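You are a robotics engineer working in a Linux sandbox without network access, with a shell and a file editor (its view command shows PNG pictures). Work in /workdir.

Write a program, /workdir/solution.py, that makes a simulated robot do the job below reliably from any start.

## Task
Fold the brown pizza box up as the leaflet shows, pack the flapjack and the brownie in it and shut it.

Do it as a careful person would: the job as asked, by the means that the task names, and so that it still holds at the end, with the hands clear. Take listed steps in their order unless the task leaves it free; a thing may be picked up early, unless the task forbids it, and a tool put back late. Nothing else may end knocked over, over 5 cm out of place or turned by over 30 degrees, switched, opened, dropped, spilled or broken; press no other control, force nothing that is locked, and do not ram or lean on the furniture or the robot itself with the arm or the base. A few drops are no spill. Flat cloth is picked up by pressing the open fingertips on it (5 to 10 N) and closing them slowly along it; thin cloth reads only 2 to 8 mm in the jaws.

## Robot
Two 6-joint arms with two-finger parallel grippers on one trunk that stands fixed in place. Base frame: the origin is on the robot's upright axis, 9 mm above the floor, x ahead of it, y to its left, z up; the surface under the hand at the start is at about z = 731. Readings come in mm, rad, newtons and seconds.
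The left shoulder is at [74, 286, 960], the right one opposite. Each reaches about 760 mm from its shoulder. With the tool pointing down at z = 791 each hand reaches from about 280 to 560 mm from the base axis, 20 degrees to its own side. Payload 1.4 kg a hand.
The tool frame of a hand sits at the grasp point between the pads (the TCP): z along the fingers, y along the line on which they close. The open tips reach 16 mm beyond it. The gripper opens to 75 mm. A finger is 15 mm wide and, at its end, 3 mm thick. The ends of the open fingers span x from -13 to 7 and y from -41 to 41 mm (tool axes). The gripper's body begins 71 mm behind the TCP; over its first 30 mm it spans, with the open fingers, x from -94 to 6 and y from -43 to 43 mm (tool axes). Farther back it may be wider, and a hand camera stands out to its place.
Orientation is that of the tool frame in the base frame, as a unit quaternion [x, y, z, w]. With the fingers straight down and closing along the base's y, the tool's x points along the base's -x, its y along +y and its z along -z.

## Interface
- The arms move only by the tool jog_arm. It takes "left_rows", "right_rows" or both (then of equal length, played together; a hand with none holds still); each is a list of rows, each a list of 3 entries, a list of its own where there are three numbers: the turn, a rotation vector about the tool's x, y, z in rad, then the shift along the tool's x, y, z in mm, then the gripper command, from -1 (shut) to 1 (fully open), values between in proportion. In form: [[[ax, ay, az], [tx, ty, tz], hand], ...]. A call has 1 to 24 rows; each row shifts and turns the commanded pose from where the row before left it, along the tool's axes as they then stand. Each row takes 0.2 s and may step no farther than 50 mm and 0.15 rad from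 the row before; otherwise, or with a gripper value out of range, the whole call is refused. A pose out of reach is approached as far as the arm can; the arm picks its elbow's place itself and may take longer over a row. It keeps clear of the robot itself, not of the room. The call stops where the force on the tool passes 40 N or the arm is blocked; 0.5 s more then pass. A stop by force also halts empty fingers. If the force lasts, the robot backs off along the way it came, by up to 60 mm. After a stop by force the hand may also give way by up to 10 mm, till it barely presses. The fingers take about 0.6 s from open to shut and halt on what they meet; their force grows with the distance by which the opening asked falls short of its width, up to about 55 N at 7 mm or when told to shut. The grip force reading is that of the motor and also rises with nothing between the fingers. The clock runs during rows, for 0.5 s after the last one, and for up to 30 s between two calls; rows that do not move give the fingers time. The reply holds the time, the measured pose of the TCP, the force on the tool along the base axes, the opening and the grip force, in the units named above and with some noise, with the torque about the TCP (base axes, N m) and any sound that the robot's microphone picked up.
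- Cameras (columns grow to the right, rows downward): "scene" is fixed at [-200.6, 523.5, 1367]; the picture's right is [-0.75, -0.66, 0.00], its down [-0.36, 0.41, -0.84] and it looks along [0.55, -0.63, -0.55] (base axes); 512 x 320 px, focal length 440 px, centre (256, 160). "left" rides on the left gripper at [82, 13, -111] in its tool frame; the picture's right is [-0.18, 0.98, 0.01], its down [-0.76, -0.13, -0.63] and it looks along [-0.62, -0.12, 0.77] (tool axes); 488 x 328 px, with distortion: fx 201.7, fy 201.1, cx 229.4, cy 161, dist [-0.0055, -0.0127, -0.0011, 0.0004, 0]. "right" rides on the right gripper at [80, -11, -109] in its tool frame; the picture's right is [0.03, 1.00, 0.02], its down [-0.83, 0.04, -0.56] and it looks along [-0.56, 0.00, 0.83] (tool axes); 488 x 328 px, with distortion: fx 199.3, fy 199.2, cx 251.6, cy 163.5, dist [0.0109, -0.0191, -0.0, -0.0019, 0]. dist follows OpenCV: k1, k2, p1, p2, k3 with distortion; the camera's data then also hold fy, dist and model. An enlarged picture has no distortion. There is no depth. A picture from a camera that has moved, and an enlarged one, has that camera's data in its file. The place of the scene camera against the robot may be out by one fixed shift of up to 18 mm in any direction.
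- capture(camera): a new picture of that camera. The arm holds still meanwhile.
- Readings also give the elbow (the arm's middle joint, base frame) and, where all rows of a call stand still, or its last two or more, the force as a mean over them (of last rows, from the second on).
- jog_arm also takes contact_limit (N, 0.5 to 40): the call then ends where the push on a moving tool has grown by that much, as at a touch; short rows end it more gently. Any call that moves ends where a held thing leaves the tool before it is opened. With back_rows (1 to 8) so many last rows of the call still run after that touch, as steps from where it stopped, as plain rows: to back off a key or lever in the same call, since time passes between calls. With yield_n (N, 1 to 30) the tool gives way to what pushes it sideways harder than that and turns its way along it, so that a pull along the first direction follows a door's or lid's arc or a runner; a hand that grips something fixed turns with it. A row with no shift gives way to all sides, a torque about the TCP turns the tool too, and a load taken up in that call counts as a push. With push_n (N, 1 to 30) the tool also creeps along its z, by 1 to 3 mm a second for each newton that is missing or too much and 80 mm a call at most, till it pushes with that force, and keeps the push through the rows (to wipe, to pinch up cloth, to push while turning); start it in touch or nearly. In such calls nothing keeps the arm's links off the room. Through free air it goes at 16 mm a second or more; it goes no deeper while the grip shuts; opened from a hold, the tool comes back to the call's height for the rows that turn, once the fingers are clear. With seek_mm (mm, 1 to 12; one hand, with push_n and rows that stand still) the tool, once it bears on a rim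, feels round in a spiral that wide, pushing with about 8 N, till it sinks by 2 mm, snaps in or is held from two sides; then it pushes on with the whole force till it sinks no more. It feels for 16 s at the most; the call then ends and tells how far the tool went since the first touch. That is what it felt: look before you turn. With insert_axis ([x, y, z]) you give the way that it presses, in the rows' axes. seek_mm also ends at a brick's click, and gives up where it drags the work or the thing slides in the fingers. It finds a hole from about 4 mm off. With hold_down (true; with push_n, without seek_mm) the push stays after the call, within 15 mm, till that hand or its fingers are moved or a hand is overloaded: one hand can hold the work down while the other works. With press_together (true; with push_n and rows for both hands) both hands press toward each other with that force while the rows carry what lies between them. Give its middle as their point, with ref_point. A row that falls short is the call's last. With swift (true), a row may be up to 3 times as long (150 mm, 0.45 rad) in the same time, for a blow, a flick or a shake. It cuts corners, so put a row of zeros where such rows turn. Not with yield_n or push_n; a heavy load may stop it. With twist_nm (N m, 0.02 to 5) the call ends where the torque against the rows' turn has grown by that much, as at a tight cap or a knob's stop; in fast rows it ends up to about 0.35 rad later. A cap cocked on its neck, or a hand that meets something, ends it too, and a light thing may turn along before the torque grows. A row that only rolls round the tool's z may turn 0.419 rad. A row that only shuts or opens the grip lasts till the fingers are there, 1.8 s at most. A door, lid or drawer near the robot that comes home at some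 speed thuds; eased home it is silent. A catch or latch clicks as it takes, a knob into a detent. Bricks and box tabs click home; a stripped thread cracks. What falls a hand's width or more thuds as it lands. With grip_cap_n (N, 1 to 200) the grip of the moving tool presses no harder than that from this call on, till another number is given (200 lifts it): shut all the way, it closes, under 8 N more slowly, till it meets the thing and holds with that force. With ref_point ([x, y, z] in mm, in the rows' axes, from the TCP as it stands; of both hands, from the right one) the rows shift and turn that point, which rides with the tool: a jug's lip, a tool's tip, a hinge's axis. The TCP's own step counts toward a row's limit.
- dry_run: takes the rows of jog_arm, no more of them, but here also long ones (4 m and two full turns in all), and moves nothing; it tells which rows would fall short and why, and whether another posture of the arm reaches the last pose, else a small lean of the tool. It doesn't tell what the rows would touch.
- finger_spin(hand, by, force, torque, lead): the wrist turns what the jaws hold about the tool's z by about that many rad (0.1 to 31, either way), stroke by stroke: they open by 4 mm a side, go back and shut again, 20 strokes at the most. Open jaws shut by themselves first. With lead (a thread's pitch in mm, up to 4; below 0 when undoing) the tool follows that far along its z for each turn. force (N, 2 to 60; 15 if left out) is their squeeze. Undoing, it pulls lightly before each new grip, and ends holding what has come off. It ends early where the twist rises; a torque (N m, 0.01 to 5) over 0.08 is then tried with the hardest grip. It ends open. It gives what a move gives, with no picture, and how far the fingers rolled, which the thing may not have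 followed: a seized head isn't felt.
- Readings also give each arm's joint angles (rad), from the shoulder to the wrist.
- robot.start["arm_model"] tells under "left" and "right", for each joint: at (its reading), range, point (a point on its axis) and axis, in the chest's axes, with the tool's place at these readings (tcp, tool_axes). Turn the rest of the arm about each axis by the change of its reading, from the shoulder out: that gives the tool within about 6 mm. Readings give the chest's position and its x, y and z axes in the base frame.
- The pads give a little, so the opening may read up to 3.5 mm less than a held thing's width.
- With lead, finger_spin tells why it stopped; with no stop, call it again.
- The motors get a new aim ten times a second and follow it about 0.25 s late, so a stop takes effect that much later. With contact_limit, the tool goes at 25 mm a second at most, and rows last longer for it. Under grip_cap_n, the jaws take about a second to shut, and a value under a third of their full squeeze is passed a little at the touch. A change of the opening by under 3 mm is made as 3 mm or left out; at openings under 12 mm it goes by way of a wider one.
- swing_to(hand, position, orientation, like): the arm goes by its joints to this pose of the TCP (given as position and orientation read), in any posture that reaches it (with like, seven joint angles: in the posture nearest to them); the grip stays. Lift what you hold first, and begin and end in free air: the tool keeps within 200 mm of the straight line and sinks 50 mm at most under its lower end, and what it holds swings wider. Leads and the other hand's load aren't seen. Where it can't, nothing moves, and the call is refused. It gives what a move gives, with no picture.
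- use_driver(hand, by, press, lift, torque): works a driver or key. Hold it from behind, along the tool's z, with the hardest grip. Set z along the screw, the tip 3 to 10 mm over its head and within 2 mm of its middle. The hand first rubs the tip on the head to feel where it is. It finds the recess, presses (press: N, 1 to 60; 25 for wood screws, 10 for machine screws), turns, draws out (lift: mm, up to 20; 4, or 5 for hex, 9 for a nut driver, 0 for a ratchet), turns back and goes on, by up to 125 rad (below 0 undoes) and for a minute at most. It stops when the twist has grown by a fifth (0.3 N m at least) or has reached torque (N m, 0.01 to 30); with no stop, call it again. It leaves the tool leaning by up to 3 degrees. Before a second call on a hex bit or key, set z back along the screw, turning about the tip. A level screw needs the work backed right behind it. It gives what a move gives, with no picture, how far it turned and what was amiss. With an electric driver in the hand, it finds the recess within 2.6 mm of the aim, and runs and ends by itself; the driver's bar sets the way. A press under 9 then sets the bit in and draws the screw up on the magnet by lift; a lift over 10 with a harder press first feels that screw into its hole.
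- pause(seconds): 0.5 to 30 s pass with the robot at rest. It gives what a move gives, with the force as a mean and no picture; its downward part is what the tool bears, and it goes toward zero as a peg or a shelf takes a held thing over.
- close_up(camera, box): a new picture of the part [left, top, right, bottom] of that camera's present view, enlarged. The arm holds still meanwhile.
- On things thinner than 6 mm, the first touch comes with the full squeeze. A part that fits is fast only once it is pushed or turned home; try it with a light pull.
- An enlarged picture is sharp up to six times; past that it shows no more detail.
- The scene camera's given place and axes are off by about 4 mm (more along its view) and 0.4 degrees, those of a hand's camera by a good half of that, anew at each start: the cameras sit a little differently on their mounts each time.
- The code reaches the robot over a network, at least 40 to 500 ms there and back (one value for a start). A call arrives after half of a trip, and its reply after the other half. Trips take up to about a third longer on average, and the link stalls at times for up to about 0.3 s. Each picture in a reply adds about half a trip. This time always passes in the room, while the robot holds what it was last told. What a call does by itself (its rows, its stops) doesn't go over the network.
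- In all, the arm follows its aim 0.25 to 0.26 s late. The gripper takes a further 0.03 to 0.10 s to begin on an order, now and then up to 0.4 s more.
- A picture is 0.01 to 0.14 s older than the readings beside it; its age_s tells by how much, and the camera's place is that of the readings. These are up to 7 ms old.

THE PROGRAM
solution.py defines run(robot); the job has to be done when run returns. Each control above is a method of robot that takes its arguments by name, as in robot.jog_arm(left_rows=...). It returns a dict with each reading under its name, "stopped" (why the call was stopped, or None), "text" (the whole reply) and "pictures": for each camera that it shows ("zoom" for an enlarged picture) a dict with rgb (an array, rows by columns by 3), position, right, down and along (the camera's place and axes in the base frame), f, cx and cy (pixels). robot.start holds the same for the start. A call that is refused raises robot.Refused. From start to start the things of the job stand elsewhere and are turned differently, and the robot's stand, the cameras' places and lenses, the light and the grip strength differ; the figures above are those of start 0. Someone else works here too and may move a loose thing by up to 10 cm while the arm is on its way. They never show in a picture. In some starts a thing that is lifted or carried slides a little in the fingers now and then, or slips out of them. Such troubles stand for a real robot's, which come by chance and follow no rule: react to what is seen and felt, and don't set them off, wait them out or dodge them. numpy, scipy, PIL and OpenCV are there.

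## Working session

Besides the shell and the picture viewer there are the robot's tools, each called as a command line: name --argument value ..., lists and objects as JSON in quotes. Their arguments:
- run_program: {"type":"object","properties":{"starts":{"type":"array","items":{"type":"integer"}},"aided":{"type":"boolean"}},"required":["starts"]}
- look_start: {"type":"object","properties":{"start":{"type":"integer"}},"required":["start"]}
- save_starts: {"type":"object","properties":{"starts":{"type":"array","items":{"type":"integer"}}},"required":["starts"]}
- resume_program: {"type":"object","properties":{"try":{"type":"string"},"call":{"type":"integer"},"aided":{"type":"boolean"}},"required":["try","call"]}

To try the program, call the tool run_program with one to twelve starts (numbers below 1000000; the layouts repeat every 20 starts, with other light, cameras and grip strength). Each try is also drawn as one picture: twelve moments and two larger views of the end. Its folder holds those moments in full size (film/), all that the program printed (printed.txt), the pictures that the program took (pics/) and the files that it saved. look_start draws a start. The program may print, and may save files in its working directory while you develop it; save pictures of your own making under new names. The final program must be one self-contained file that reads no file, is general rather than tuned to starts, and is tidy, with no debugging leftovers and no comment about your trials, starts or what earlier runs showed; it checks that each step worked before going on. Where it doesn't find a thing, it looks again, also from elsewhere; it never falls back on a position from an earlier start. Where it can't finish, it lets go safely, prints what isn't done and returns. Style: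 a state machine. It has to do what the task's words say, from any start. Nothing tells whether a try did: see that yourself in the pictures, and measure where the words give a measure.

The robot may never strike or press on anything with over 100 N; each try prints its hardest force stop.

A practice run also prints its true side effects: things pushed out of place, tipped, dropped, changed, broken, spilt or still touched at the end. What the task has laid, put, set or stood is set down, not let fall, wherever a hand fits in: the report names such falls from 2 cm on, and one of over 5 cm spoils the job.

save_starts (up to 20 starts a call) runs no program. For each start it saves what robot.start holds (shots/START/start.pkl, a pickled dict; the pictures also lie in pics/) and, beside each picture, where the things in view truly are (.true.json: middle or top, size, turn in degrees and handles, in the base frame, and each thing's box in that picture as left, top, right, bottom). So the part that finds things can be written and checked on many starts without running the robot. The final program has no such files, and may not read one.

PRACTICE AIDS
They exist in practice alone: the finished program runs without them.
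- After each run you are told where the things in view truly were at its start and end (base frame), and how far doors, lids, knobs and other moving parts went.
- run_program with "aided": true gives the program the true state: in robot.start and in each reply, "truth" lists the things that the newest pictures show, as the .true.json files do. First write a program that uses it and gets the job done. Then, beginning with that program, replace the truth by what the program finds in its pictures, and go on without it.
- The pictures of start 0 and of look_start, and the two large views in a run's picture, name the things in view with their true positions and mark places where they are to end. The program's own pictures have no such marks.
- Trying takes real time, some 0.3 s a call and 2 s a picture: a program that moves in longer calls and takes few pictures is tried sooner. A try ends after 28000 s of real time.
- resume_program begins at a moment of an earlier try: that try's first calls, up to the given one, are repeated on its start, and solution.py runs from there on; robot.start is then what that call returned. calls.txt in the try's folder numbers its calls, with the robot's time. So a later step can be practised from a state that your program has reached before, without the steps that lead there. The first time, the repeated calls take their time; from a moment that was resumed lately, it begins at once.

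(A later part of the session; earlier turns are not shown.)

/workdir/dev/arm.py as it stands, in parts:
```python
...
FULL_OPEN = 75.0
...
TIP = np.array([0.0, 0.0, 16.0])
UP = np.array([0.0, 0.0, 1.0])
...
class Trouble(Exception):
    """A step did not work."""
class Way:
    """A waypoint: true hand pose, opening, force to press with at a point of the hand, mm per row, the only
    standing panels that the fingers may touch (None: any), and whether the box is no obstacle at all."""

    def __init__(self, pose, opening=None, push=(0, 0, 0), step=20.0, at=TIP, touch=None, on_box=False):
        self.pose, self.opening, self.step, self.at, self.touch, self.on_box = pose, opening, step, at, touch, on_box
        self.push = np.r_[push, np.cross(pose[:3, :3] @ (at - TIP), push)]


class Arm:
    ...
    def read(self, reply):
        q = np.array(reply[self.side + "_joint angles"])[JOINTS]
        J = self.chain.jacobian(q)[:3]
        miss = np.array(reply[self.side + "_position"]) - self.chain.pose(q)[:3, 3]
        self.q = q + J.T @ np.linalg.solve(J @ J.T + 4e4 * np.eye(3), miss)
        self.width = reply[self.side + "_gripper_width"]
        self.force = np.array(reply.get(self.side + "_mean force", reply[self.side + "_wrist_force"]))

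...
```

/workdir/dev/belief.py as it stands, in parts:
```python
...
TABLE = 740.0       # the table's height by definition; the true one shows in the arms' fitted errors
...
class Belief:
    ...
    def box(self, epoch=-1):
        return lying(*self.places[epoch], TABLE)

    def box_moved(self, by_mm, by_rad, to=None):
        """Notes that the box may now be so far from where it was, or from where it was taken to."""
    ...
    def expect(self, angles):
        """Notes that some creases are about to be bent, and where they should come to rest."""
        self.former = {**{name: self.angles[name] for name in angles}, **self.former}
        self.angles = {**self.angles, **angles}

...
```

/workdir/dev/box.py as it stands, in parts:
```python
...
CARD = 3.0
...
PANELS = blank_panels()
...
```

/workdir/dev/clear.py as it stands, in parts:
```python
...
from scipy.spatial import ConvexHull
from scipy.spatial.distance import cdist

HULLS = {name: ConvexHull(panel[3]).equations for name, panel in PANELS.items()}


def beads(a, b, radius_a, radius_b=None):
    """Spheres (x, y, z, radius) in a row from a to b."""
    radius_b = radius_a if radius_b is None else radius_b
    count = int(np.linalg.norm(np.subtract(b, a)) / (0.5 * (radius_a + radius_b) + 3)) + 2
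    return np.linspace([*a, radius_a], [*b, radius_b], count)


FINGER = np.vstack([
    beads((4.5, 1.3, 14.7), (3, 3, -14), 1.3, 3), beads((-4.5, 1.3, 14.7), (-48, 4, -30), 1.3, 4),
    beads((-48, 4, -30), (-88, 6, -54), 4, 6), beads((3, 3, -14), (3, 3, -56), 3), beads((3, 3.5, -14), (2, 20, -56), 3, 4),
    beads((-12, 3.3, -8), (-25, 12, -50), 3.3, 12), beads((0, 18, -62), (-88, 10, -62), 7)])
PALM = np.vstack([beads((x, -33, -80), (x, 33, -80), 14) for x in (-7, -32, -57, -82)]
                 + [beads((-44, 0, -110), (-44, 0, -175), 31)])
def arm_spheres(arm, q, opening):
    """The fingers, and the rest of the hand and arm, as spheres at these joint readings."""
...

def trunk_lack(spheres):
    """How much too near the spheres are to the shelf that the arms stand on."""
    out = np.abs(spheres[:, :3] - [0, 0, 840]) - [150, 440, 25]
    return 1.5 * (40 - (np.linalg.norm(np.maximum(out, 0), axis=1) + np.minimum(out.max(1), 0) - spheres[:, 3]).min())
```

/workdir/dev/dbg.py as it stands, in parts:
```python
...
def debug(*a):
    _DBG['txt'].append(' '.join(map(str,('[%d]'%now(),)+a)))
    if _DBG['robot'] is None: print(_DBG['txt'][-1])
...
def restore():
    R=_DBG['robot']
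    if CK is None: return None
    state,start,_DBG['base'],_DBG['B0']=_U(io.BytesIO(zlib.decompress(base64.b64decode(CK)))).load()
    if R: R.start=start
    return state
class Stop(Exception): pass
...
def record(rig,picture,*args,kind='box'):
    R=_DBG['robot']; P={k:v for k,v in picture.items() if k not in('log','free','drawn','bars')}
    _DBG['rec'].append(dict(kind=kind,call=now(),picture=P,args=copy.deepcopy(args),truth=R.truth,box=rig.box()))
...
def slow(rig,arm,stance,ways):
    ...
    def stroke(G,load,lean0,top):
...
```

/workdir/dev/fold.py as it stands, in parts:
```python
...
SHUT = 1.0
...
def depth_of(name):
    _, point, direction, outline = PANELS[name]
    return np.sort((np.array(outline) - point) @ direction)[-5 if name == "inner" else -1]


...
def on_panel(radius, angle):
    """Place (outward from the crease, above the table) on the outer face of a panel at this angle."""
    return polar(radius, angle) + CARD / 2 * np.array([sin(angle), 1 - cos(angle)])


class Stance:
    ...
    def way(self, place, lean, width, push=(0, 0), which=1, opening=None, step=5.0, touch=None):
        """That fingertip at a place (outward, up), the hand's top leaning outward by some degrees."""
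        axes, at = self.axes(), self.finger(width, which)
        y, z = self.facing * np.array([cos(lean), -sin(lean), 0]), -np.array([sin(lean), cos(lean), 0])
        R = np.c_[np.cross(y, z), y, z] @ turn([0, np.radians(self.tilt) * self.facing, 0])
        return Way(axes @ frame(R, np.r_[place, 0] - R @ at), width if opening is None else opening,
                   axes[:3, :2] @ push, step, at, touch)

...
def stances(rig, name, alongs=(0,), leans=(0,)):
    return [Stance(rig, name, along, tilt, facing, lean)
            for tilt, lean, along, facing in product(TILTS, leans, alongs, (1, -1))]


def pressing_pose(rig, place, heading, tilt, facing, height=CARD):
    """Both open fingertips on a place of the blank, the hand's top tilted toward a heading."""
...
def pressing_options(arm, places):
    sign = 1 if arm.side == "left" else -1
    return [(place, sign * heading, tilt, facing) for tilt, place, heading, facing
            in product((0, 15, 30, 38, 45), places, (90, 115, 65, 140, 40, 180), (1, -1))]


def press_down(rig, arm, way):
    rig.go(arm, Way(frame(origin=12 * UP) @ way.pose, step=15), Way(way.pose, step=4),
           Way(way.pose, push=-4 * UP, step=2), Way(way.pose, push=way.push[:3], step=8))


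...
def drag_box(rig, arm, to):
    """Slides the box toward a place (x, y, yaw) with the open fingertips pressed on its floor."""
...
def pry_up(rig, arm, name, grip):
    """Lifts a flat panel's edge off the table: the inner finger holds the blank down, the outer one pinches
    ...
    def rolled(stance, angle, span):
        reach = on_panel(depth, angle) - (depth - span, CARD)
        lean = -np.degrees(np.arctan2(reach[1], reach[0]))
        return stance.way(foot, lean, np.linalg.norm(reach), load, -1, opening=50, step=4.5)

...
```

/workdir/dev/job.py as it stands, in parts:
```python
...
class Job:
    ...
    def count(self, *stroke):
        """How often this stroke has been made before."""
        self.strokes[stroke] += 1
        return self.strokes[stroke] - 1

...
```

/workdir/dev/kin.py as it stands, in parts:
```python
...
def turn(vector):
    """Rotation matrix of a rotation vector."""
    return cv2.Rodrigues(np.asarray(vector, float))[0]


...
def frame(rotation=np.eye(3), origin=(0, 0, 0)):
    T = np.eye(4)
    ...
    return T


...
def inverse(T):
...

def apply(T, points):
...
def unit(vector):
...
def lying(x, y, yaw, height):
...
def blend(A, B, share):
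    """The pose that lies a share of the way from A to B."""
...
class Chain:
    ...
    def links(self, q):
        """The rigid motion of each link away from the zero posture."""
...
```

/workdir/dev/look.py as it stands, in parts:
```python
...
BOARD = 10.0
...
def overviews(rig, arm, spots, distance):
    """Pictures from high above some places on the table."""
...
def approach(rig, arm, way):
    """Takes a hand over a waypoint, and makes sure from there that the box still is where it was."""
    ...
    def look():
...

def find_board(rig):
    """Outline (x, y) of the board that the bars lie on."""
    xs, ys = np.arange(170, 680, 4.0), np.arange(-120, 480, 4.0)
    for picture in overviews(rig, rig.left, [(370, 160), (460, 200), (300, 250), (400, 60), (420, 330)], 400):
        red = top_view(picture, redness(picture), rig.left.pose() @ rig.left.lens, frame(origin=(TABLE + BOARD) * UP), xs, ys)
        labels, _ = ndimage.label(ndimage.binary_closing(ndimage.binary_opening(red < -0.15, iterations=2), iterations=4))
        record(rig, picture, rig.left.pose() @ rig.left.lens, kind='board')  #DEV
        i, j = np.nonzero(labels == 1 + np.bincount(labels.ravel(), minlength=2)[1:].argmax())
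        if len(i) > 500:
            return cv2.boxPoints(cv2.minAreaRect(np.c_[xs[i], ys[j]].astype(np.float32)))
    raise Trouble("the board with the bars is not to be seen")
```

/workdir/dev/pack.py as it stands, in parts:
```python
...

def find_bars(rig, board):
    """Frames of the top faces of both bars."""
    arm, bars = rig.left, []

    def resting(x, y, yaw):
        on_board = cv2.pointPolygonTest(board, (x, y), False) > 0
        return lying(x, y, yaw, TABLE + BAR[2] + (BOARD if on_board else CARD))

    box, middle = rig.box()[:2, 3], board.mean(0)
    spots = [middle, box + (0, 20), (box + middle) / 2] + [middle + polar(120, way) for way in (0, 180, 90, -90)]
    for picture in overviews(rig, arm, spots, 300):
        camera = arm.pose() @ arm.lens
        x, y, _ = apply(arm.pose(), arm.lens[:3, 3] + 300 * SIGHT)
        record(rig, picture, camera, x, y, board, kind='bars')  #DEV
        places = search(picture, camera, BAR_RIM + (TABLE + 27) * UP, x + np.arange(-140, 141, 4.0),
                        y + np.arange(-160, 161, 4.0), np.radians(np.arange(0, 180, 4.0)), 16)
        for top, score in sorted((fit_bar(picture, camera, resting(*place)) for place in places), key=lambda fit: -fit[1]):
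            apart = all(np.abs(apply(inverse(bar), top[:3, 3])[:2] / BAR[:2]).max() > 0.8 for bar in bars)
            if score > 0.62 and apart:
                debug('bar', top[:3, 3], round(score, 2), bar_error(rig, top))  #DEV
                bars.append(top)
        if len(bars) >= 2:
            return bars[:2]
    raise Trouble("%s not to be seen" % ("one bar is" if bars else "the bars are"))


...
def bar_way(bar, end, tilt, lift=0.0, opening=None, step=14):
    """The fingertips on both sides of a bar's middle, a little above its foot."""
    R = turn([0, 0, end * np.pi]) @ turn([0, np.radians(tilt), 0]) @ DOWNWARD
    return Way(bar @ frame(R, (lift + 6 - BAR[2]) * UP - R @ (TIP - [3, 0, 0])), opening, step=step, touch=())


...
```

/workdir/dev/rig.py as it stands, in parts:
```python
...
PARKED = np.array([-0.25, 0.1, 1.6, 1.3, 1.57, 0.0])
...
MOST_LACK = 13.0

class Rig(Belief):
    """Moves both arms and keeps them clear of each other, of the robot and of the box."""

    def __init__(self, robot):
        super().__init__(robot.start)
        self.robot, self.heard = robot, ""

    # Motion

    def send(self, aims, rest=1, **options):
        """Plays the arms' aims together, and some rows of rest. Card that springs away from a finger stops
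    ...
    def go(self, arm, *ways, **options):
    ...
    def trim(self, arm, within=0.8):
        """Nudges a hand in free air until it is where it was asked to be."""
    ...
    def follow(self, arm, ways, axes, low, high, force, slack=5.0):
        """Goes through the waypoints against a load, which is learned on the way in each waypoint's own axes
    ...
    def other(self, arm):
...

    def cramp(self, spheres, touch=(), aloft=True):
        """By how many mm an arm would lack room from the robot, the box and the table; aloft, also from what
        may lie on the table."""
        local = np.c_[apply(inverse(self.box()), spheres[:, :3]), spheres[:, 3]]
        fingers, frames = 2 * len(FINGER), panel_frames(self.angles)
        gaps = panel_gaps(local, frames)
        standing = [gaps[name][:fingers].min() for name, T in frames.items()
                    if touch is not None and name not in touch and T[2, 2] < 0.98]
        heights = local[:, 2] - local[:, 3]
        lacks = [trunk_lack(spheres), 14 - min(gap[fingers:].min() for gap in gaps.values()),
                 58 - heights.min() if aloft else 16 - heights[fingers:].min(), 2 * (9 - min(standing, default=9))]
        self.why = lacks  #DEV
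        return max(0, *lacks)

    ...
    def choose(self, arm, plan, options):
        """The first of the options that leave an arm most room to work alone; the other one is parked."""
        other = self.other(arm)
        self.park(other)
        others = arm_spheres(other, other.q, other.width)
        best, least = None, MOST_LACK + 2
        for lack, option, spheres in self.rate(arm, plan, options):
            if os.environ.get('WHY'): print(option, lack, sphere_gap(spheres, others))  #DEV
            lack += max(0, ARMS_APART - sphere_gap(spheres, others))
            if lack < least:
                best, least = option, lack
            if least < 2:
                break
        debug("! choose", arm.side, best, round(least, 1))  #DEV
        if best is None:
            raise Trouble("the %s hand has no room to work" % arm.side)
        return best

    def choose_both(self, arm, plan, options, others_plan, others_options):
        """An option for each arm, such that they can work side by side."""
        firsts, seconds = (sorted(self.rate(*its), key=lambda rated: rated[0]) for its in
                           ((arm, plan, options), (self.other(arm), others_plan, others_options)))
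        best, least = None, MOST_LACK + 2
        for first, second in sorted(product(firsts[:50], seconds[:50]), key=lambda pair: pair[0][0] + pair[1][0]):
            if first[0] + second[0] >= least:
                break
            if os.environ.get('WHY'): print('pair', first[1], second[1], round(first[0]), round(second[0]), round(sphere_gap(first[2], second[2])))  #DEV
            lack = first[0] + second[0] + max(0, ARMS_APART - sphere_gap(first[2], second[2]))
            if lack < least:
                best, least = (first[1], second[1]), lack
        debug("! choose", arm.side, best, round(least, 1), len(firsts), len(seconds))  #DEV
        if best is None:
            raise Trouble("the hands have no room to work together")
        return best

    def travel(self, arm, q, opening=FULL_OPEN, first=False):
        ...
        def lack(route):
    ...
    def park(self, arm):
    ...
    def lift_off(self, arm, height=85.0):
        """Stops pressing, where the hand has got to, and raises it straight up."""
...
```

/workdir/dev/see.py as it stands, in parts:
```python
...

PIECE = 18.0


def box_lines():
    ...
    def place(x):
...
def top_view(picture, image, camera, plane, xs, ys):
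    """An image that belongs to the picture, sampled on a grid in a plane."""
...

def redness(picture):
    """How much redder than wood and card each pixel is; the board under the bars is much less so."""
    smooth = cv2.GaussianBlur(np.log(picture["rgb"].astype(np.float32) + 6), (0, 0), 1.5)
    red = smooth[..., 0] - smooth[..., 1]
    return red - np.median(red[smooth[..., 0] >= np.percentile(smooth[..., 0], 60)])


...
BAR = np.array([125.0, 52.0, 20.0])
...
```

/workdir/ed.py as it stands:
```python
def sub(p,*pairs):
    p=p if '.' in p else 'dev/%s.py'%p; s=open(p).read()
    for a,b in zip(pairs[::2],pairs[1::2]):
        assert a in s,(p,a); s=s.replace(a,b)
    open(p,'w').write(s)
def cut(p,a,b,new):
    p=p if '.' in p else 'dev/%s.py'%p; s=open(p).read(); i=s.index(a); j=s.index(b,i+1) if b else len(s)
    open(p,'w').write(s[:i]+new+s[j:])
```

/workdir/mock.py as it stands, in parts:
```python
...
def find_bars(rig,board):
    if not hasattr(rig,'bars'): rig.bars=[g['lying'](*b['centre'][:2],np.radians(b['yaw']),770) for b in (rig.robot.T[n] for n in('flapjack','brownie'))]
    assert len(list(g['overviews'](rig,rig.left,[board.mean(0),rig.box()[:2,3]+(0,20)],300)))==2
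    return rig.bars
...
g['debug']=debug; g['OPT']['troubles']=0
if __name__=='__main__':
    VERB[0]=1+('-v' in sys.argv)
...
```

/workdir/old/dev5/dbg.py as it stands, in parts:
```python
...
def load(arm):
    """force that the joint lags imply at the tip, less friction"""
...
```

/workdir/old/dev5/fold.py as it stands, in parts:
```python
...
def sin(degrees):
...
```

View /workdir/my/t.png

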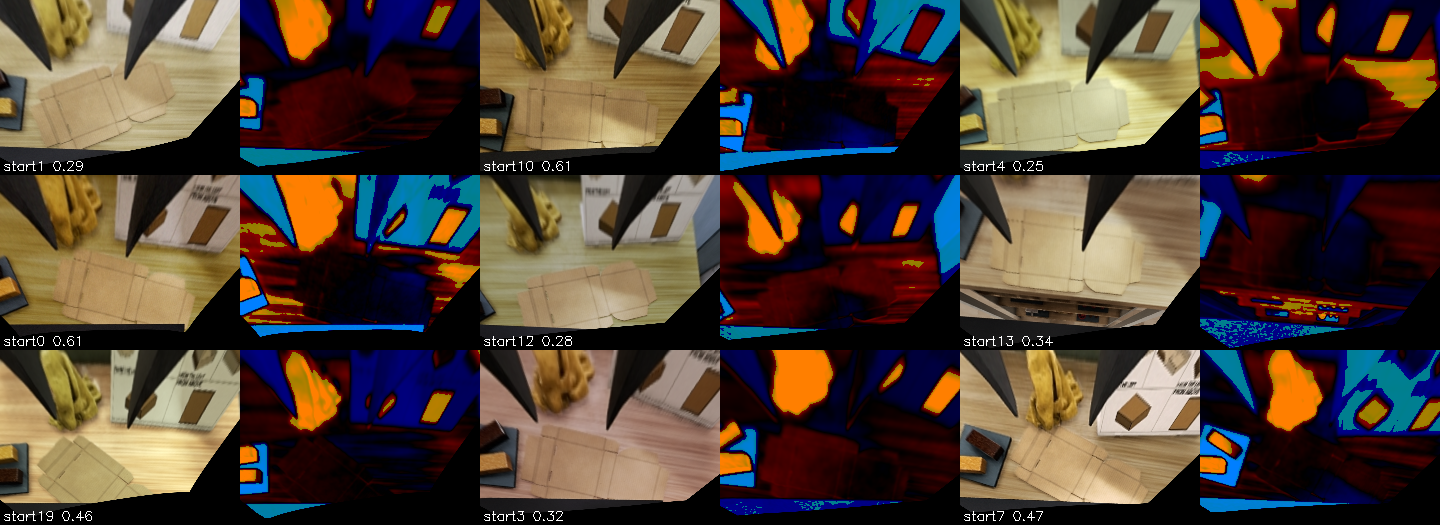

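```bash
cd /workdir && cat dev/kin.py | sed -n 1,133p && cat > /tmp/lf.py <<'E'
import sys,pickle,numpy as np
sys.path.insert(0,'/workdir/dev')
from dbg import *
import dbg
dbg.CK=open('runs/051_start12/sides_154.ck').read()
job=dbg.restore(); rig=job.rig
L=pickle.load(open('runs/051_start12/log.pkl','rb'))
a=rig.right; a.read(L[168][2]); a.errors[:]=0
sp=arm_spheres(a,a.q,75); ch=a.chain; mv=ch.links(a.q); P=[apply(mv[j],ch.points[j]) for j in range(6)]
print(np.array(P)); print('trunk gap',40-trunk_lack(sp)/1.5)
n=2*len(FINGER)+len(PALM)
for name,B in (('base',beads((60,-300,860),P[1],1)),('upper',beads(P[1],P[2],1))):
    D=cdist(sp[:n+14,:3],B[:,:3])-sp[:n+14,3:]; i,j=np.unravel_index(D.argmin(),D.shape); print(name,D.min(),i-n,sp[i],B[j])
E
python3 /tmp/lf.py
```

```text
import re
import numpy as np
import cv2
from scipy.spatial.transform import Rotation

JOINTS = [0, 1, 3, 4, 5, 6]


def cos(degrees):
    return np.cos(np.radians(degrees))


def sin(degrees):
    return np.sin(np.radians(degrees))


def polar(radius, degrees):
    return radius * np.array([cos(degrees), sin(degrees)])


def turn(vector):
    """Rotation matrix of a rotation vector."""
    return cv2.Rodrigues(np.asarray(vector, float))[0]


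def turn_vector(matrix):
    return Rotation.from_matrix(matrix).as_rotvec()


def frame(rotation=np.eye(3), origin=(0, 0, 0)):
    T = np.eye(4)
    T[:3, :3], T[:3, 3] = rotation, origin
    return T


def about(point, axis, angle):
    """Rigid turn about a line."""
    R = turn(np.asarray(axis) * angle)
    return frame(R, point - R @ point)


def inverse(T):
    return frame(T[:3, :3].T, -T[:3, :3].T @ T[:3, 3])


def apply(T, points):
    return np.asarray(points, float) @ T[:3, :3].T + T[:3, 3]


def unit(vector):
    vector = np.asarray(vector, float)
    return vector / np.linalg.norm(vector, axis=-1, keepdims=True)


def twist(T):
    return np.r_[turn_vector(T[:3, :3]), T[:3, 3]]


def shifted(x):
    """The frame that has this twist."""
    return frame(turn(x[:3]), x[3:6])


def lying(x, y, yaw, height):
    return frame(turn([0, 0, yaw]), [x, y, height])


def blend(A, B, share):
    """The pose that lies a share of the way from A to B."""
    return frame(A[:3, :3] @ turn(share * turn_vector(A[:3, :3].T @ B[:3, :3])),
                 A[:3, 3] + share * (B[:3, 3] - A[:3, 3]))


class Chain:
    """Kinematics of one arm: a yaw joint, three parallel pitch joints, a side tilt and a roll."""

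    def __init__(self, model, chest):
        points = np.array(model["point"])[JOINTS] + chest
        axes = unit(np.array(model["axis"])[JOINTS])
        tool = frame(np.array(model["tool_axes"]).T, np.array(model["tcp"]) + chest)
        for j, angle in enumerate(np.array(model["at"])[JOINTS]):
            back = about(points[j], axes[j], -angle)
            points[j + 1:] = apply(back, points[j + 1:])
            axes[j + 1:] = axes[j + 1:] @ back[:3, :3].T
            tool = back @ tool
        self.points, self.axes = points, np.round(axes)
        self.tool = frame(np.round(tool[:3, :3]), tool[:3, 3])
        self.limits = np.array(model["range"])[JOINTS]
        wrist = np.array([points[3, 0], points[3, 1], points[4, 2]])
        self.wrist = apply(inverse(self.tool), wrist)

    def links(self, q):
        """The rigid motion of each link away from the zero posture."""
        T, moved = np.eye(4), []
        for point, axis, angle in zip(self.points, self.axes, q):
            T = T @ about(point, axis, angle)
            moved.append(T)
        return moved

    def pose(self, q):
        return self.links(q)[-1] @ self.tool

    def jacobian(self, q, point=(0, 0, 0)):
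        """Motion (mm, rad; base axes) of a point of the tool for each joint's turn."""
        moved = self.links(q)
        tip = apply(moved[-1] @ self.tool, point)
        axes = np.array([T[:3, :3] @ a for T, a in zip(moved, self.axes)])
        points = np.array([apply(T, p) for T, p in zip(moved, self.points)])
        return np.vstack([np.cross(axes, tip - points).T, axes.T])

    def solve(self, T):
        """Joint angles for a tool pose, elbow up; they may lie outside the joints' ranges."""
        P, R = self.points, T[:3, :3]
        w = apply(T, self.wrist) - [P[0, 0], P[0, 1], P[1, 2]]
        yaw = np.arctan2(w[1], w[0])
        local = turn([0, 0, -yaw]) @ R
        z = local[:, 2]
        pitch = np.arctan2(z[0], z[2]) % (2 * np.pi)
        tilt = np.arccos(np.clip(z[1] * self.tool[1, 2], -1, 1))
        rest = (turn([0, pitch, 0]) @ turn(self.axes[4] * tilt)).T @ local @ self.tool[:3, :3].T
        roll = np.arctan2(rest[0, 2], rest[0, 0]) * self.axes[5, 1]
        last = P[4, 2] - P[3, 2]
        out = np.hypot(w[0], w[1]) - (P[1, 0] - P[0, 0]) - last * np.sin(pitch)
        up = w[2] - last * np.cos(pitch)
        upper, fore = P[2, 2] - P[1, 2], np.linalg.norm(P[3] - P[2])
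        bend = np.arccos(np.clip((out ** 2 + up ** 2 - upper ** 2 - fore ** 2) / (2 * upper * fore), -1, 1))
        shoulder = np.arctan2(out, up) - np.arctan2(fore * np.sin(bend), upper + fore * np.cos(bend))
        elbow = bend - np.arctan2(P[3, 0] - P[2, 0], P[3, 2] - P[2, 2])
        return np.array([yaw * self.axes[0, 2], shoulder, elbow, pitch - shoulder - elbow, tilt, roll])

    def margin(self, q):
        """Angle left to the nearest joint end or to the stretched elbow."""
        return min((q - self.limits[:, 0]).min(), (self.limits[:, 1] - q).min(), q[2] - 0.5)
[[  59.8 -300.   919.1]
 [  77.7 -291.   960. ]
 [  20.6 -319.7 1216.2]
 [ 223.7 -217.6 1106.6]
 [ 272.2 -193.1 1042.7]
 [ 244.  -206.1  999.8]]
trunk gap 50.474929879457136
base 44.94417351671649 13 [ 139.  -283.5  956.4   17. ] [  77.7 -291.   960.     1. ]
upper 44.94417351671649 13 [ 139.  -283.5  956.4   17. ] [  77.7 -291.   960.     1. ]
```

```bash
cd /workdir && cp -r dev old/dev7 && python3 - <<'E'
from ed import *
sub('clear','''from scipy.spatial.distance import cdist
''','''from scipy.spatial.distance import cdist
from collections import namedtuple
''','''for name, panel in PANELS.items()}
''','''for name, panel in PANELS.items()}

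Block = namedtuple("Block", "pose half")
TRUNK = [Block(frame(origin=(0, 0, 840)), (150, 440, 25)),
         Block(frame(origin=(70, 300, 920)), (25, 25, 65)), Block(frame(origin=(70, -300, 920)), (25, 25, 65))]
''')
s=open('dev/clear.py').read(); s=s[:s.index('def trunk_lack')]+'''def block_gap(spheres, block):
    out = np.abs(apply(inverse(block.pose), spheres[:, :3])) - block.half
    return (np.linalg.norm(np.maximum(out, 0), axis=1) + np.minimum(out.max(1), 0) - spheres[:, 3:].sum(1)).min()


def trunk_lack(spheres):
    """How much too near the spheres are to the shoulders and to the shelf that these stand on."""
    return 1.5 * (40 - min(block_gap(spheres, block) for block in TRUNK))
'''
open('dev/clear.py','w').write(s)

sub('rig','''class Rig(Belief):
    """Moves both arms and keeps them clear of each other, of the robot and of the box."""
''','''class Rehearsed(Exception):
    """Ends the rehearsal of a stroke, with the room that the hands would lack."""


class Rig(Belief):
    """Moves both arms and keeps them clear of each other, of the robot, of the box and of the other things."""
''','''        self.robot, self.heard = robot, ""
''','''        self.robot, self.heard, self.things, self.rehearsing = robot, "", {}, False
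''','''    def cramp(self, spheres, touch=(), aloft=True):
        """By how many mm an arm would lack room from the robot, the box and the table; aloft, also from what
        may lie on the table."""
''','''    def rehearse(self, stroke, place):
        """The room that the hands would lack for a stroke if the box lay at a place. Nothing moves."""
        present, self.places[-1], self.rehearsing = self.places[-1], place, True
        try:
            stroke()
        except Rehearsed as rehearsed:
            return rehearsed.args[0]
        finally:
            self.places[-1], self.rehearsing = present, False

    def cramp(self, spheres, touch=(), aloft=True):
        """By how many mm an arm would lack room from the robot, the box, the other things and the table; aloft,
        also from whatever else may lie on the table."""
''','''2 * (9 - min(standing, default=9))]
''','''2 * (9 - min(standing, default=9))]
        lacks += [14 - block_gap(spheres, block) for name, block in self.things.items() if name not in (touch or ())]
''','''        other = self.other(arm)
        self.park(other)
        others = arm_spheres(other, other.q, other.width)
        best, least = None, MOST_LACK + 2
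''','''        others = arm_spheres(self.other(arm), PARKED, FULL_OPEN)
        best, least = None, MOST_LACK + 2
''','''        debug("! choose", arm.side, best, round(least, 1))  #DEV
        if best is None:
            raise Trouble("the %s hand has no room to work" % arm.side)
        return best
''','''        self.settle(best, least)
        self.park(self.other(arm))
        return best
''','''        debug("! choose", arm.side, best, round(least, 1), len(firsts), len(seconds))  #DEV
        if best is None:
            raise Trouble("the hands have no room to work together")
        return best
''','''        self.settle(best, least)
        return best

    def settle(self, choice, lack):
        if self.rehearsing:
            raise Rehearsed(lack)
        debug("! choose", '', choice, round(lack, 1))  #DEV
        if choice is None:
            raise Trouble("the hands have no room to work")
''')

sub('see','''def redness(picture):
    """How much redder than wood and card each pixel is; the board under the bars is much less so."""
    smooth = cv2.GaussianBlur(np.log(picture["rgb"].astype(np.float32) + 6), (0, 0), 1.5)
    red = smooth[..., 0] - smooth[..., 1]
''','''def redness(picture, against=GREEN):
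    """How much redder than wood and card each pixel is, against another colour."""
    smooth = cv2.GaussianBlur(np.log(picture["rgb"].astype(np.float32) + 6), (0, 0), 1.5)
    red = smooth[..., 0] - smooth[..., against]
''','''PIECE = 18.0
''','''PIECE = 18.0
GREEN, BLUE = 1, 2
''')
s=open('dev/look.py').read(); s=s[:s.index('def find_board')]+'''def largest_patch(mask, xs, ys, height, inset=0.0):
    """The block that stands on the table over the largest patch in a top view, if there is a large one."""
    labels, _ = ndimage.label(ndimage.binary_closing(ndimage.binary_opening(mask, iterations=2), iterations=4))
    i, j = np.nonzero(labels == 1 + np.bincount(labels.ravel(), minlength=2)[1:].argmax())
    if len(i) < 500:
        return None
    middle, size, yaw = cv2.minAreaRect(np.c_[xs[i], ys[j]].astype(np.float32))
    return Block(lying(*middle, np.radians(yaw), TABLE), np.r_[np.divide(size, 2) - inset, height])


def find_board(rig):
    """The block that the board fills with the bars on it."""
    xs, ys = np.arange(170, 680, 4.0), np.arange(-120, 480, 4.0)
    for picture in overviews(rig, rig.left, [(370, 160), (460, 200), (300, 250), (400, 60), (420, 330)], 400):
        red = top_view(picture, redness(picture), rig.left.pose() @ rig.left.lens, frame(origin=(TABLE + BOARD) * UP), xs, ys)
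        record(rig, picture, rig.left.pose() @ rig.left.lens, kind='board')  #DEV
        board = largest_patch(red < -0.15, xs, ys, BOARD + BAR[2])
        if board:
            return board
    raise Trouble("the board with the bars is not to be seen")


def find_leaflet(picture, camera):
    """The block behind the leaning leaflet, by the foot and the left edge of its white page."""
    xs, ys, yaws = np.arange(420, 720, 4.0), np.arange(-440, -120, 4.0), np.radians(np.arange(-30, 31, 2.0))
    upward, warm = np.array([0.5, 0, 0.866]), redness(picture, BLUE)
    pairs = ([((-7, -s, 0), 8 * upward - (0, s, 0)) for s in np.linspace(10, 280, 14)]
             + [(s * upward + (0, 6, 0), s * upward - (0, 6, 0)) for s in np.linspace(10, 110, 7)])

    def contrast(yaw, pair):
        off, on = (top_view(picture, warm, camera, frame(origin=apply(lying(0, 0, yaw, TABLE), p)), xs, ys) for p in pair)
        return np.clip(off - on, -0.05, 0.25)

    scores = np.array([np.mean([contrast(yaw, pair) for pair in pairs], 0) for yaw in yaws])
    k, i, j = np.unravel_index(ndimage.gaussian_filter(scores, 0.7).argmax(), scores.shape)
    debug("leaflet", xs[i], ys[j], round(np.degrees(yaws[k])), scores[k, i, j].round(2))  #DEV
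    half = np.array([60, 210, 153])
    pose = lying(xs[i], ys[j], yaws[k], TABLE) @ frame(turn([0, np.pi / 6, 0])) @ frame(origin=half * [1, -1, 1])
    return Block(pose, half) if scores[k, i, j] > 0.09 else None


def find_things(rig):
    """What stands round the box: the board, and beyond the box the leaflet and the yellow cloth if they are near."""
    things = {"board": find_board(rig)}
    picture = next(overviews(rig, rig.right, [(560, -260), (500, -260)], 400))
    camera = rig.right.pose() @ rig.right.lens
    record(rig, picture, camera, kind='things')  #DEV
    xs, ys = np.arange(420, 760, 4.0), np.arange(-300, 140, 4.0)
    yellow = top_view(picture, redness(picture, BLUE), camera, frame(origin=(TABLE + 10) * UP), xs, ys) > 0.4
    things.update(leaflet=find_leaflet(picture, camera), cloth=largest_patch(yellow, xs, ys, 45, 22))
    return {name: block for name, block in things.items() if block}
'''
open('dev/look.py','w').write(s)
sub('pack','def find_bars(rig, board):','def find_bars(rig):','arm, bars = rig.left, []','arm, board, bars = rig.left, rig.things["board"], []',
'cv2.pointPolygonTest(board, (x, y), False) > 0','block_gap(np.array([[x, y, TABLE]]), board) < 0','board.mean(0)','board.pose[:2, 3]','step=step, touch=())','step=step, touch=("board", "cloth"))')
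sub('arm','''the only
    standing panels that the fingers may touch (None: any), and whether the box is no obstacle at all."""''','''the only
    standing panels and things that may be touched (None: any panel), and whether the box is no obstacle at all."""')

cut('fold','def drag_box','def pry_up','''def drag_box(rig, arm, to):
    """Slides the flat blank toward a place with the open fingertips pressed on its floor."""
    def plan(option):
        shift = lying(*to, TABLE) @ inverse(rig.box())
        pose, above = pressing_pose(rig, *option), pressing_pose(rig, *option, 85)
        return [Way(pose, FULL_OPEN, -14 * UP, touch=()), Way(shift @ pose, FULL_OPEN, -14 * UP, on_box=True),
                Way(above, FULL_OPEN), Way(shift @ above, FULL_OPEN, on_box=True)]

    option = rig.choose(arm, plan, pressing_options(arm, [(0, -40), (0, 0), (40, -40)]))
    approach(rig, arm, plan(option)[0])
    first, last = plan(option)[:2]
    press_down(rig, arm, first)
    before, path = apply(arm.pose(), TIP), last.pose[:3, 3] - first.pose[:3, 3] + (1e-3, 0, 0)
    shares = np.linspace(0, 1, int(np.linalg.norm(path) / 35) + 2)[1:]
    axes = np.c_[unit(path), np.cross(UP, unit(path)), UP]
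    rig.follow(arm, [Way(blend(first.pose, last.pose, share), step=5) for share in shares], [axes] * len(shares),
               (0, -5, -14), (14, 5, -14), (2, 0, -14), 3)
    rig.box_moved(5, 0.05, rig.places[-1] + (apply(arm.pose(), TIP) - before) * [1, 1, 0])
    rig.lift_off(arm)


def carry_box(rig, arm, to):
    """Takes the box by its standing far side and slides it to a place (x, y, yaw)."""
    def plan(stance):
        shift = lying(*to, TABLE) @ inverse(rig.box())
        there = [stance.way((20 + sin(stance.lean) * height, height), stance.lean, 40, step=10) for height in (85, 20)]
        return there + [Way(shift @ way.pose, 40, on_box=True) for way in there]

    stance = rig.choose(arm, plan, stances(rig, "side+", (0, -20, 20), (5,)))
    approach(rig, arm, plan(stance)[0])
    _, first, _, last = plan(stance)
    rig.go(arm, first, grip_cap_n=200)
    rig.trim(arm, 2)
    rig.go(arm, Way(first.pose, SHUT, step=4), rest=3)
    hold, raised = inverse(arm.pose()) @ rig.box(), frame(origin=4 * UP)
    rig.go(arm, Way(raised @ first.pose, step=2), Way(raised @ last.pose, step=5))
    rig.trim(arm, 2)
    moved = arm.pose() @ hold
    rig.box_moved(4, 0.03, [*moved[:2, 3], np.arctan2(moved[1, 0], moved[0, 0])])
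    rig.go(arm, Way(last.pose, step=2), Way(last.pose, 40, step=4))
    rig.lift_off(arm)


''')
sub('fold','def pry_up(rig, arm, name, grip):','def pry_up(rig, arm, name, grip, lean):','depth_of(name), (-5, -26)','depth_of(name), (-1.5, -26)',
'''        lean = -np.degrees(np.arctan2(reach[1], reach[0]))
        return stance.way(foot, lean, np.linalg.norm(reach), load, -1, opening=50, step=4.5)''','''        roll = np.degrees(np.arctan2(reach[1], reach[0]))
        return stance.way(foot, -roll, np.linalg.norm(reach), load, -1, opening=depth - 2, step=4.5)''',
'[stance.way(foot, 3, FULL_OPEN, (0, load[1])','[stance.way(foot, lean, FULL_OPEN, (0, load[1])','stance.way((foot[0], 85), 3, FULL_OPEN','stance.way((foot[0], 85), lean, FULL_OPEN')
cut('fold','    rig.go(arm, stance.way((foot[0], 10), 4','def bend_over','''    rig.go(arm, stance.way((foot[0], 10), lean, FULL_OPEN, which=-1, step=12))
    rig.trim(arm)
    rig.go(arm, stance.way(foot, lean, FULL_OPEN, which=-1, step=3), plan(stance)[0])
    rig.go(arm, stance.way(foot, lean, 71, load, -1, opening=depth - 2, step=100), rest=5, grip_cap_n=grip)
    span, caught = arm.width, arm.width > depth + 5
    debug("pry", name, grip, lean, span)  #DEV
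    ways = [rolled(stance, angle, span) for angle in (15, 30, 45, 45)] if caught else []
    ways = slow(rig, arm, stance, ways)  #DEV
    roll = 25 if caught else 0
    rig.go(arm, *ways, stance.way(foot, -roll, span - 5, (0, -4), -1, opening=depth - 2, step=12),
           stance.way((foot[0], 8), -roll, FULL_OPEN, which=-1))
    rig.lift_off(arm)


''')
E
grep -n "def cut" -A8 ed.py; sed -n '/^def pry_up/,/^def bend_over/p' dev/fold.py | head -50
```

```text
6:def cut(p,a,b,new):
7-    p=p if '.' in p else 'dev/%s.py'%p; s=open(p).read(); i=s.index(a); j=s.index(b,i+1) if b else len(s)
8-    open(p,'w').write(s[:i]+new+s[j:])
def pry_up(rig, arm, name, grip):
    """Lifts a flat panel's edge off the table: the inner finger holds the blank down, the outer one pinches
    the edge, and the hand rolls about the inner one."""
    depth, load = depth_of(name), (-5, -26)
    foot = (depth + 6 - FULL_OPEN, CARD)

    def rolled(stance, angle, span):
        reach = on_panel(depth, angle) - (depth - span, CARD)
        lean = -np.degrees(np.arctan2(reach[1], reach[0]))
        return stance.way(foot, lean, np.linalg.norm(reach), load, -1, opening=50, step=4.5)

    def plan(stance):
        return [stance.way(foot, 3, FULL_OPEN, (0, load[1]), -1, step=8, touch=()), rolled(stance, 45, 69),
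                stance.way((foot[0], 85), 3, FULL_OPEN, which=-1)]

    stance = rig.choose(arm, plan, stances(rig, name, (0,) if name == "inner" else (0, -25, 25)))
    approach(rig, arm, plan(stance)[0])
    rig.expect({name: 20})
    rig.go(arm, stance.way((foot[0], 10), 4, FULL_OPEN, which=-1, step=12))
    rig.trim(arm)
    rig.go(arm, stance.way(foot, 3, FULL_OPEN, which=-1, step=3), plan(stance)[0])
    rig.go(arm, stance.way(foot, 2.5, 69, load, -1, opening=50, step=100), rest=5, grip_cap_n=grip)
    span, caught = arm.width, arm.width > 60
    debug("pry", name, grip, span)  #DEV
    ways = [rolled(stance, angle, span) for angle in (15, 30, 45, 45)] if caught else []
    ways = slow(rig, arm, stance, ways)  #DEV
    lean = -25 if caught else 2
    rig.go(arm, *ways, stance.way(foot, lean, span - 5, (0, -4), -1, opening=50, step=12),
           stance.way((foot[0], 8), lean, FULL_OPEN, which=-1))
    rig.lift_off(arm)


def bend_over(rig, arm, name, alongs, holds, to_angle, dwell):  File "<stdin>", line 214
    ''')
    ^
SyntaxError: unterminated triple-quoted string literal (detected at line 214)
```

```bash
cd /workdir && cat >> ed.py <<'E'
def patch(text):
    """@@ file / <<< old === new >>> blocks; '...' alone in old = cut from the first part up to (not including) the second"""
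    import re
    for name,body in re.findall(r'^@@ (\S+)\n(.*?)(?=^@@ |\Z)',text,re.S|re.M):
        p=name if '.' in name else 'dev/%s.py'%name; s=open(p).read()
        for old,new in re.findall(r'^<<<\n(.*?)^===\n(.*?)^>>>$',body,re.S|re.M):
            if '\n...\n' in old:
                a,b=old.split('\n...\n'); assert s.count(a)==1,(name,s.count(a),a); i=s.index(a); j=s.index(b[:-1],i+1) if b else len(s); s=s[:i]+new+s[j:]
            else:
                assert s.count(old[:-1])==1,(name,s.count(old[:-1]),old)
                s=s.replace(old,'') if not new else s.replace(old[:-1],new[:-1])
        open(p,'w').write(s)
if __name__=='__main__':
    import sys; patch(sys.stdin.read())
E
python3 ed.py <<'E'
@@ clear
<<<
from scipy.spatial.distance import cdist
===
from scipy.spatial.distance import cdist
from collections import namedtuple
>>>
<<<
for name, panel in PANELS.items()}
===
for name, panel in PANELS.items()}

Block = namedtuple("Block", "pose half")
TRUNK = [Block(frame(origin=(0, 0, 840)), (150, 440, 25)),
         Block(frame(origin=(70, 300, 920)), (25, 25, 65)), Block(frame(origin=(70, -300, 920)), (25, 25, 65))]
>>>
<<<
def trunk_lack
...
===
def block_gap(spheres, block):
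    """The least distance of some spheres or points from a block."""
    out = np.abs(apply(inverse(block.pose), spheres[:, :3])) - block.half
    return (np.linalg.norm(np.maximum(out, 0), axis=1) + np.minimum(out.max(1), 0) - spheres[:, 3:].sum(1)).min()


def trunk_lack(spheres):
    """How much too near the spheres are to the shoulders and to the shelf that these stand on."""
    return 1.5 * (40 - min(block_gap(spheres, block) for block in TRUNK))
>>>
@@ rig
<<<
class Rig(Belief):
    """Moves both arms and keeps them clear of each other, of the robot and of the box."""
===
class Rehearsed(Exception):
    """Ends the rehearsal of a stroke, with the room that the hands would lack."""


class Rig(Belief):
    """Moves both arms and keeps them clear of each other, of the robot, of the box and of the other things."""
>>>
<<<
self.robot, self.heard = robot, ""
===
self.robot, self.heard, self.things, self.rehearsing = robot, "", {}, False
>>>
<<<
    def cramp(self
...
        local = np.c_
===
    def rehearse(self, stroke, place):
        """The room that the hands would lack for a stroke if the box lay at a place. Nothing moves."""
        present, self.places[-1], self.rehearsing = self.places[-1], place, True
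        try:
            stroke()
        except Rehearsed as rehearsed:
            return rehearsed.args[0]
        finally:
            self.places[-1], self.rehearsing = present, False

    def cramp(self, spheres, touch=(), aloft=True):
        """By how many mm an arm would lack room from the robot, the box, the other things and the table; aloft,
        also from whatever else may lie on the table."""
>>>
<<<
2 * (9 - min(standing, default=9))]
===
2 * (9 - min(standing, default=9))]
        lacks += [14 - block_gap(spheres, block) for name, block in self.things.items() if name not in (touch or ())]
>>>
<<<
        other = self.other(arm)
        self.park(other)
        others = arm_spheres(other, other.q, other.width)
===
        others = arm_spheres(self.other(arm), PARKED, FULL_OPEN)
>>>
<<<
        debug("! choose", arm.side, best, round(least, 1))  #DEV
...
        return best
===
        self.settle(best, least)
        self.park(self.other(arm))
>>>
<<<
        debug("! choose", arm.side, best, round(least, 1), len
...
    def travel
===
        self.settle(best, least)
        return best

    def settle(self, choice, lack):
        if self.rehearsing:
            raise Rehearsed(lack)
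        debug("! choose", "", choice, round(lack, 1))  #DEV
        if choice is None:
            raise Trouble("the hands have no room to work")

>>>
@@ see
<<<
def redness(picture):
...
    smooth
===
def redness(picture, against=GREEN):
    """How much redder than wood and card each pixel is, against another colour."""
>>>
<<<
red = smooth[..., 0] - smooth[..., 1]
===
red = smooth[..., 0] - smooth[..., against]
>>>
<<<
PIECE = 18.0
===
PIECE = 18.0
GREEN, BLUE = 1, 2
>>>
@@ look
<<<
def find_board
...
===
def largest_patch(mask, xs, ys, height, inset=0.0):
    """The block that stands on the table over the largest patch in a top view, if there is a large one."""
    labels, _ = ndimage.label(ndimage.binary_closing(ndimage.binary_opening(mask, iterations=2), iterations=4))
    i, j = np.nonzero(labels == 1 + np.bincount(labels.ravel(), minlength=2)[1:].argmax())
    if len(i) < 500:
        return None
    middle, size, yaw = cv2.minAreaRect(np.c_[xs[i], ys[j]].astype(np.float32))
    return Block(lying(*middle, np.radians(yaw), TABLE), np.r_[np.divide(size, 2) - inset, height])


def find_board(rig):
    """The block that the board fills with the bars on it."""
    xs, ys = np.arange(170, 680, 4.0), np.arange(-120, 480, 4.0)
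    for picture in overviews(rig, rig.left, [(370, 160), (460, 200), (300, 250), (400, 60), (420, 330)], 400):
        red = top_view(picture, redness(picture), rig.left.pose() @ rig.left.lens, frame(origin=(TABLE + BOARD) * UP), xs, ys)
        record(rig, picture, rig.left.pose() @ rig.left.lens, kind='board')  #DEV
        board = largest_patch(red < -0.15, xs, ys, BOARD + BAR[2])
        if board:
            return board
    raise Trouble("the board with the bars is not to be seen")


def find_leaflet(picture, camera):
    """The block behind the leaning leaflet, by the foot and the left edge of its white page."""
    xs, ys, yaws = np.arange(420, 720, 4.0), np.arange(-440, -120, 4.0), np.radians(np.arange(-30, 31, 2.0))
    upward, warm = np.array([0.5, 0, 0.866]), redness(picture, BLUE)
    pairs = ([((-7, -s, 0), 8 * upward - (0, s, 0)) for s in np.linspace(10, 280, 14)]
             + [(s * upward + (0, 6, 0), s * upward - (0, 6, 0)) for s in np.linspace(10, 110, 7)])

    def contrast(yaw, pair):
        off, on = (top_view(picture, warm, camera, frame(origin=apply(lying(0, 0, yaw, TABLE), p)), xs, ys) for p in pair)
        return np.clip(off - on, -0.05, 0.25)

    scores = np.array([np.mean([contrast(yaw, pair) for pair in pairs], 0) for yaw in yaws])
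    k, i, j = np.unravel_index(ndimage.gaussian_filter(scores, 0.7).argmax(), scores.shape)
    debug("leaflet", xs[i], ys[j], round(np.degrees(yaws[k])), scores[k, i, j].round(2))  #DEV
    half = np.array([60, 210, 153])
    pose = lying(xs[i], ys[j], yaws[k], TABLE) @ frame(turn([0, np.pi / 6, 0])) @ frame(origin=half * [1, -1, 1])
    return Block(pose, half) if scores[k, i, j] > 0.09 else None


def find_things(rig):
    """What stands round the box: beyond it the leaflet and the yellow cloth, if they are near, and the board."""
    picture = next(overviews(rig, rig.right, [(560, -260), (500, -260)], 400))
    camera = rig.right.pose() @ rig.right.lens
    record(rig, picture, camera, kind='things')  #DEV
    xs, ys = np.arange(420, 760, 4.0), np.arange(-300, 140, 4.0)
    yellow = top_view(picture, redness(picture, BLUE), camera, frame(origin=(TABLE + 10) * UP), xs, ys) > 0.4
    things = {"leaflet": find_leaflet(picture, camera), "cloth": largest_patch(yellow, xs, ys, 45, 22),
              "board": find_board(rig)}
    return {name: block for name, block in things.items() if block}
>>>
@@ pack
<<<
def find_bars(rig, board):
===
def find_bars(rig):
>>>
<<<
arm, bars = rig.left, []
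===
arm, board, bars = rig.left, rig.things["board"], []
>>>
<<<
cv2.pointPolygonTest(board, (x, y), False) > 0
===
block_gap(np.array([[x, y, TABLE]]), board) < 0
>>>
<<<
board.mean(0)
===
board.pose[:2, 3]
>>>
<<<
step=step, touch=())
===
step=step,
               touch=("board", "cloth"))
>>>
@@ arm
<<<
standing panels that the fingers may touch (None: any), and
===
standing panels and things that may be touched (None: any panel), and
>>>
@@ fold
<<<
def drag_box
...
def bend_over
===
def drag_box(rig, arm, to):
    """Slides the flat blank toward a place with the open fingertips pressed on its floor."""
    def plan(option):
        shift = lying(*to, TABLE) @ inverse(rig.box())
        pose, above = pressing_pose(rig, *option), pressing_pose(rig, *option, 85)
        return [Way(pose, FULL_OPEN, -14 * UP, touch=()), Way(shift @ pose, FULL_OPEN, -14 * UP, on_box=True),
                Way(above, FULL_OPEN), Way(shift @ above, FULL_OPEN, on_box=True)]

    option = rig.choose(arm, plan, pressing_options(arm, [(0, -40), (0, 0), (40, -40)]))
    approach(rig, arm, plan(option)[0])
    first, last = plan(option)[:2]
    press_down(rig, arm, first)
    before, path = apply(arm.pose(), TIP), last.pose[:3, 3] - first.pose[:3, 3] + (1e-3, 0, 0)
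    shares = np.linspace(0, 1, int(np.linalg.norm(path) / 35) + 2)[1:]
    axes = np.c_[unit(path), np.cross(UP, unit(path)), UP]
    rig.follow(arm, [Way(blend(first.pose, last.pose, share), step=5) for share in shares], [axes] * len(shares),
               (0, -5, -14), (14, 5, -14), (2, 0, -14), 3)
    rig.box_moved(5, 0.05, rig.places[-1] + (apply(arm.pose(), TIP) - before) * [1, 1, 0])
    rig.lift_off(arm)


def carry_box(rig, arm, to):
    """Takes the box by its standing far side and slides it to a place (x, y, yaw)."""
    def plan(stance):
        shift = lying(*to, TABLE) @ inverse(rig.box())
        there = [stance.way((20 + sin(stance.lean) * height, height), stance.lean, 40, step=10) for height in (85, 20)]
        return there + [Way(shift @ way.pose, 40, on_box=True) for way in there]

    stance = rig.choose(arm, plan, stances(rig, "side+", (0, -20, 20), (5,)))
    approach(rig, arm, plan(stance)[0])
    _, first, _, last = plan(stance)
    rig.go(arm, first, grip_cap_n=200)
    rig.trim(arm, 2)
    rig.go(arm, Way(first.pose, SHUT, step=4), rest=3)
    hold, raised = inverse(arm.pose()) @ rig.box(), frame(origin=4 * UP)
    rig.go(arm, Way(raised @ first.pose, step=2), Way(raised @ last.pose, step=5))
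    rig.trim(arm, 2)
    moved = arm.pose() @ hold
    rig.box_moved(4, 0.03, [*moved[:2, 3], np.arctan2(moved[1, 0], moved[0, 0])])
    rig.go(arm, Way(last.pose, step=2), Way(last.pose, 40, step=4))
    rig.lift_off(arm)


def pry_up(rig, arm, name, grip, lean):
    """Lifts a flat panel's edge off the table: the inner finger holds the blank down, the outer one pinches
    the edge, and the hand rolls about the inner one."""
    depth, load = depth_of(name), (-1.5, -26)
    foot = (depth + 6 - FULL_OPEN, CARD)

    def pinching(stance, lean, span, push=load, step=4.5):
        return stance.way(foot, lean, span, push, -1, depth - 2, step)

    def rolled(stance, angle, span):
        reach = on_panel(depth, angle) - (depth - span, CARD)
        return pinching(stance, -np.degrees(np.arctan2(reach[1], reach[0])), np.linalg.norm(reach))

    def plan(stance):
        return [stance.way(foot, lean, FULL_OPEN, (0, load[1]), -1, step=8, touch=()), rolled(stance, 45, 69),
                stance.way((foot[0], 85), lean, FULL_OPEN, which=-1)]

    stance = rig.choose(arm, plan, stances(rig, name, (0,) if name == "inner" else (0, -25, 25)))
    approach(rig, arm, plan(stance)[0])
    rig.expect({name: 20})
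    rig.go(arm, stance.way((foot[0], 10), lean, FULL_OPEN, which=-1, step=12))
    rig.trim(arm)
    rig.go(arm, stance.way(foot, lean, FULL_OPEN, which=-1, step=3), plan(stance)[0])
    rig.go(arm, pinching(stance, lean, 71, step=100), rest=5, grip_cap_n=grip)
    span, caught = arm.width, arm.width > depth + 5
    debug("pry", name, grip, lean, span)  #DEV
    ways = [rolled(stance, angle, span) for angle in (15, 30, 45, 45)] if caught else []
    ways = slow(rig, arm, stance, ways)  #DEV
    rig.go(arm, *ways, pinching(stance, -25 * caught, span - 5, (0, -4), 12),
           stance.way((foot[0], 8), -25 * caught, FULL_OPEN, which=-1))
    rig.lift_off(arm)


>>>
E
```

```text
(no output)
```

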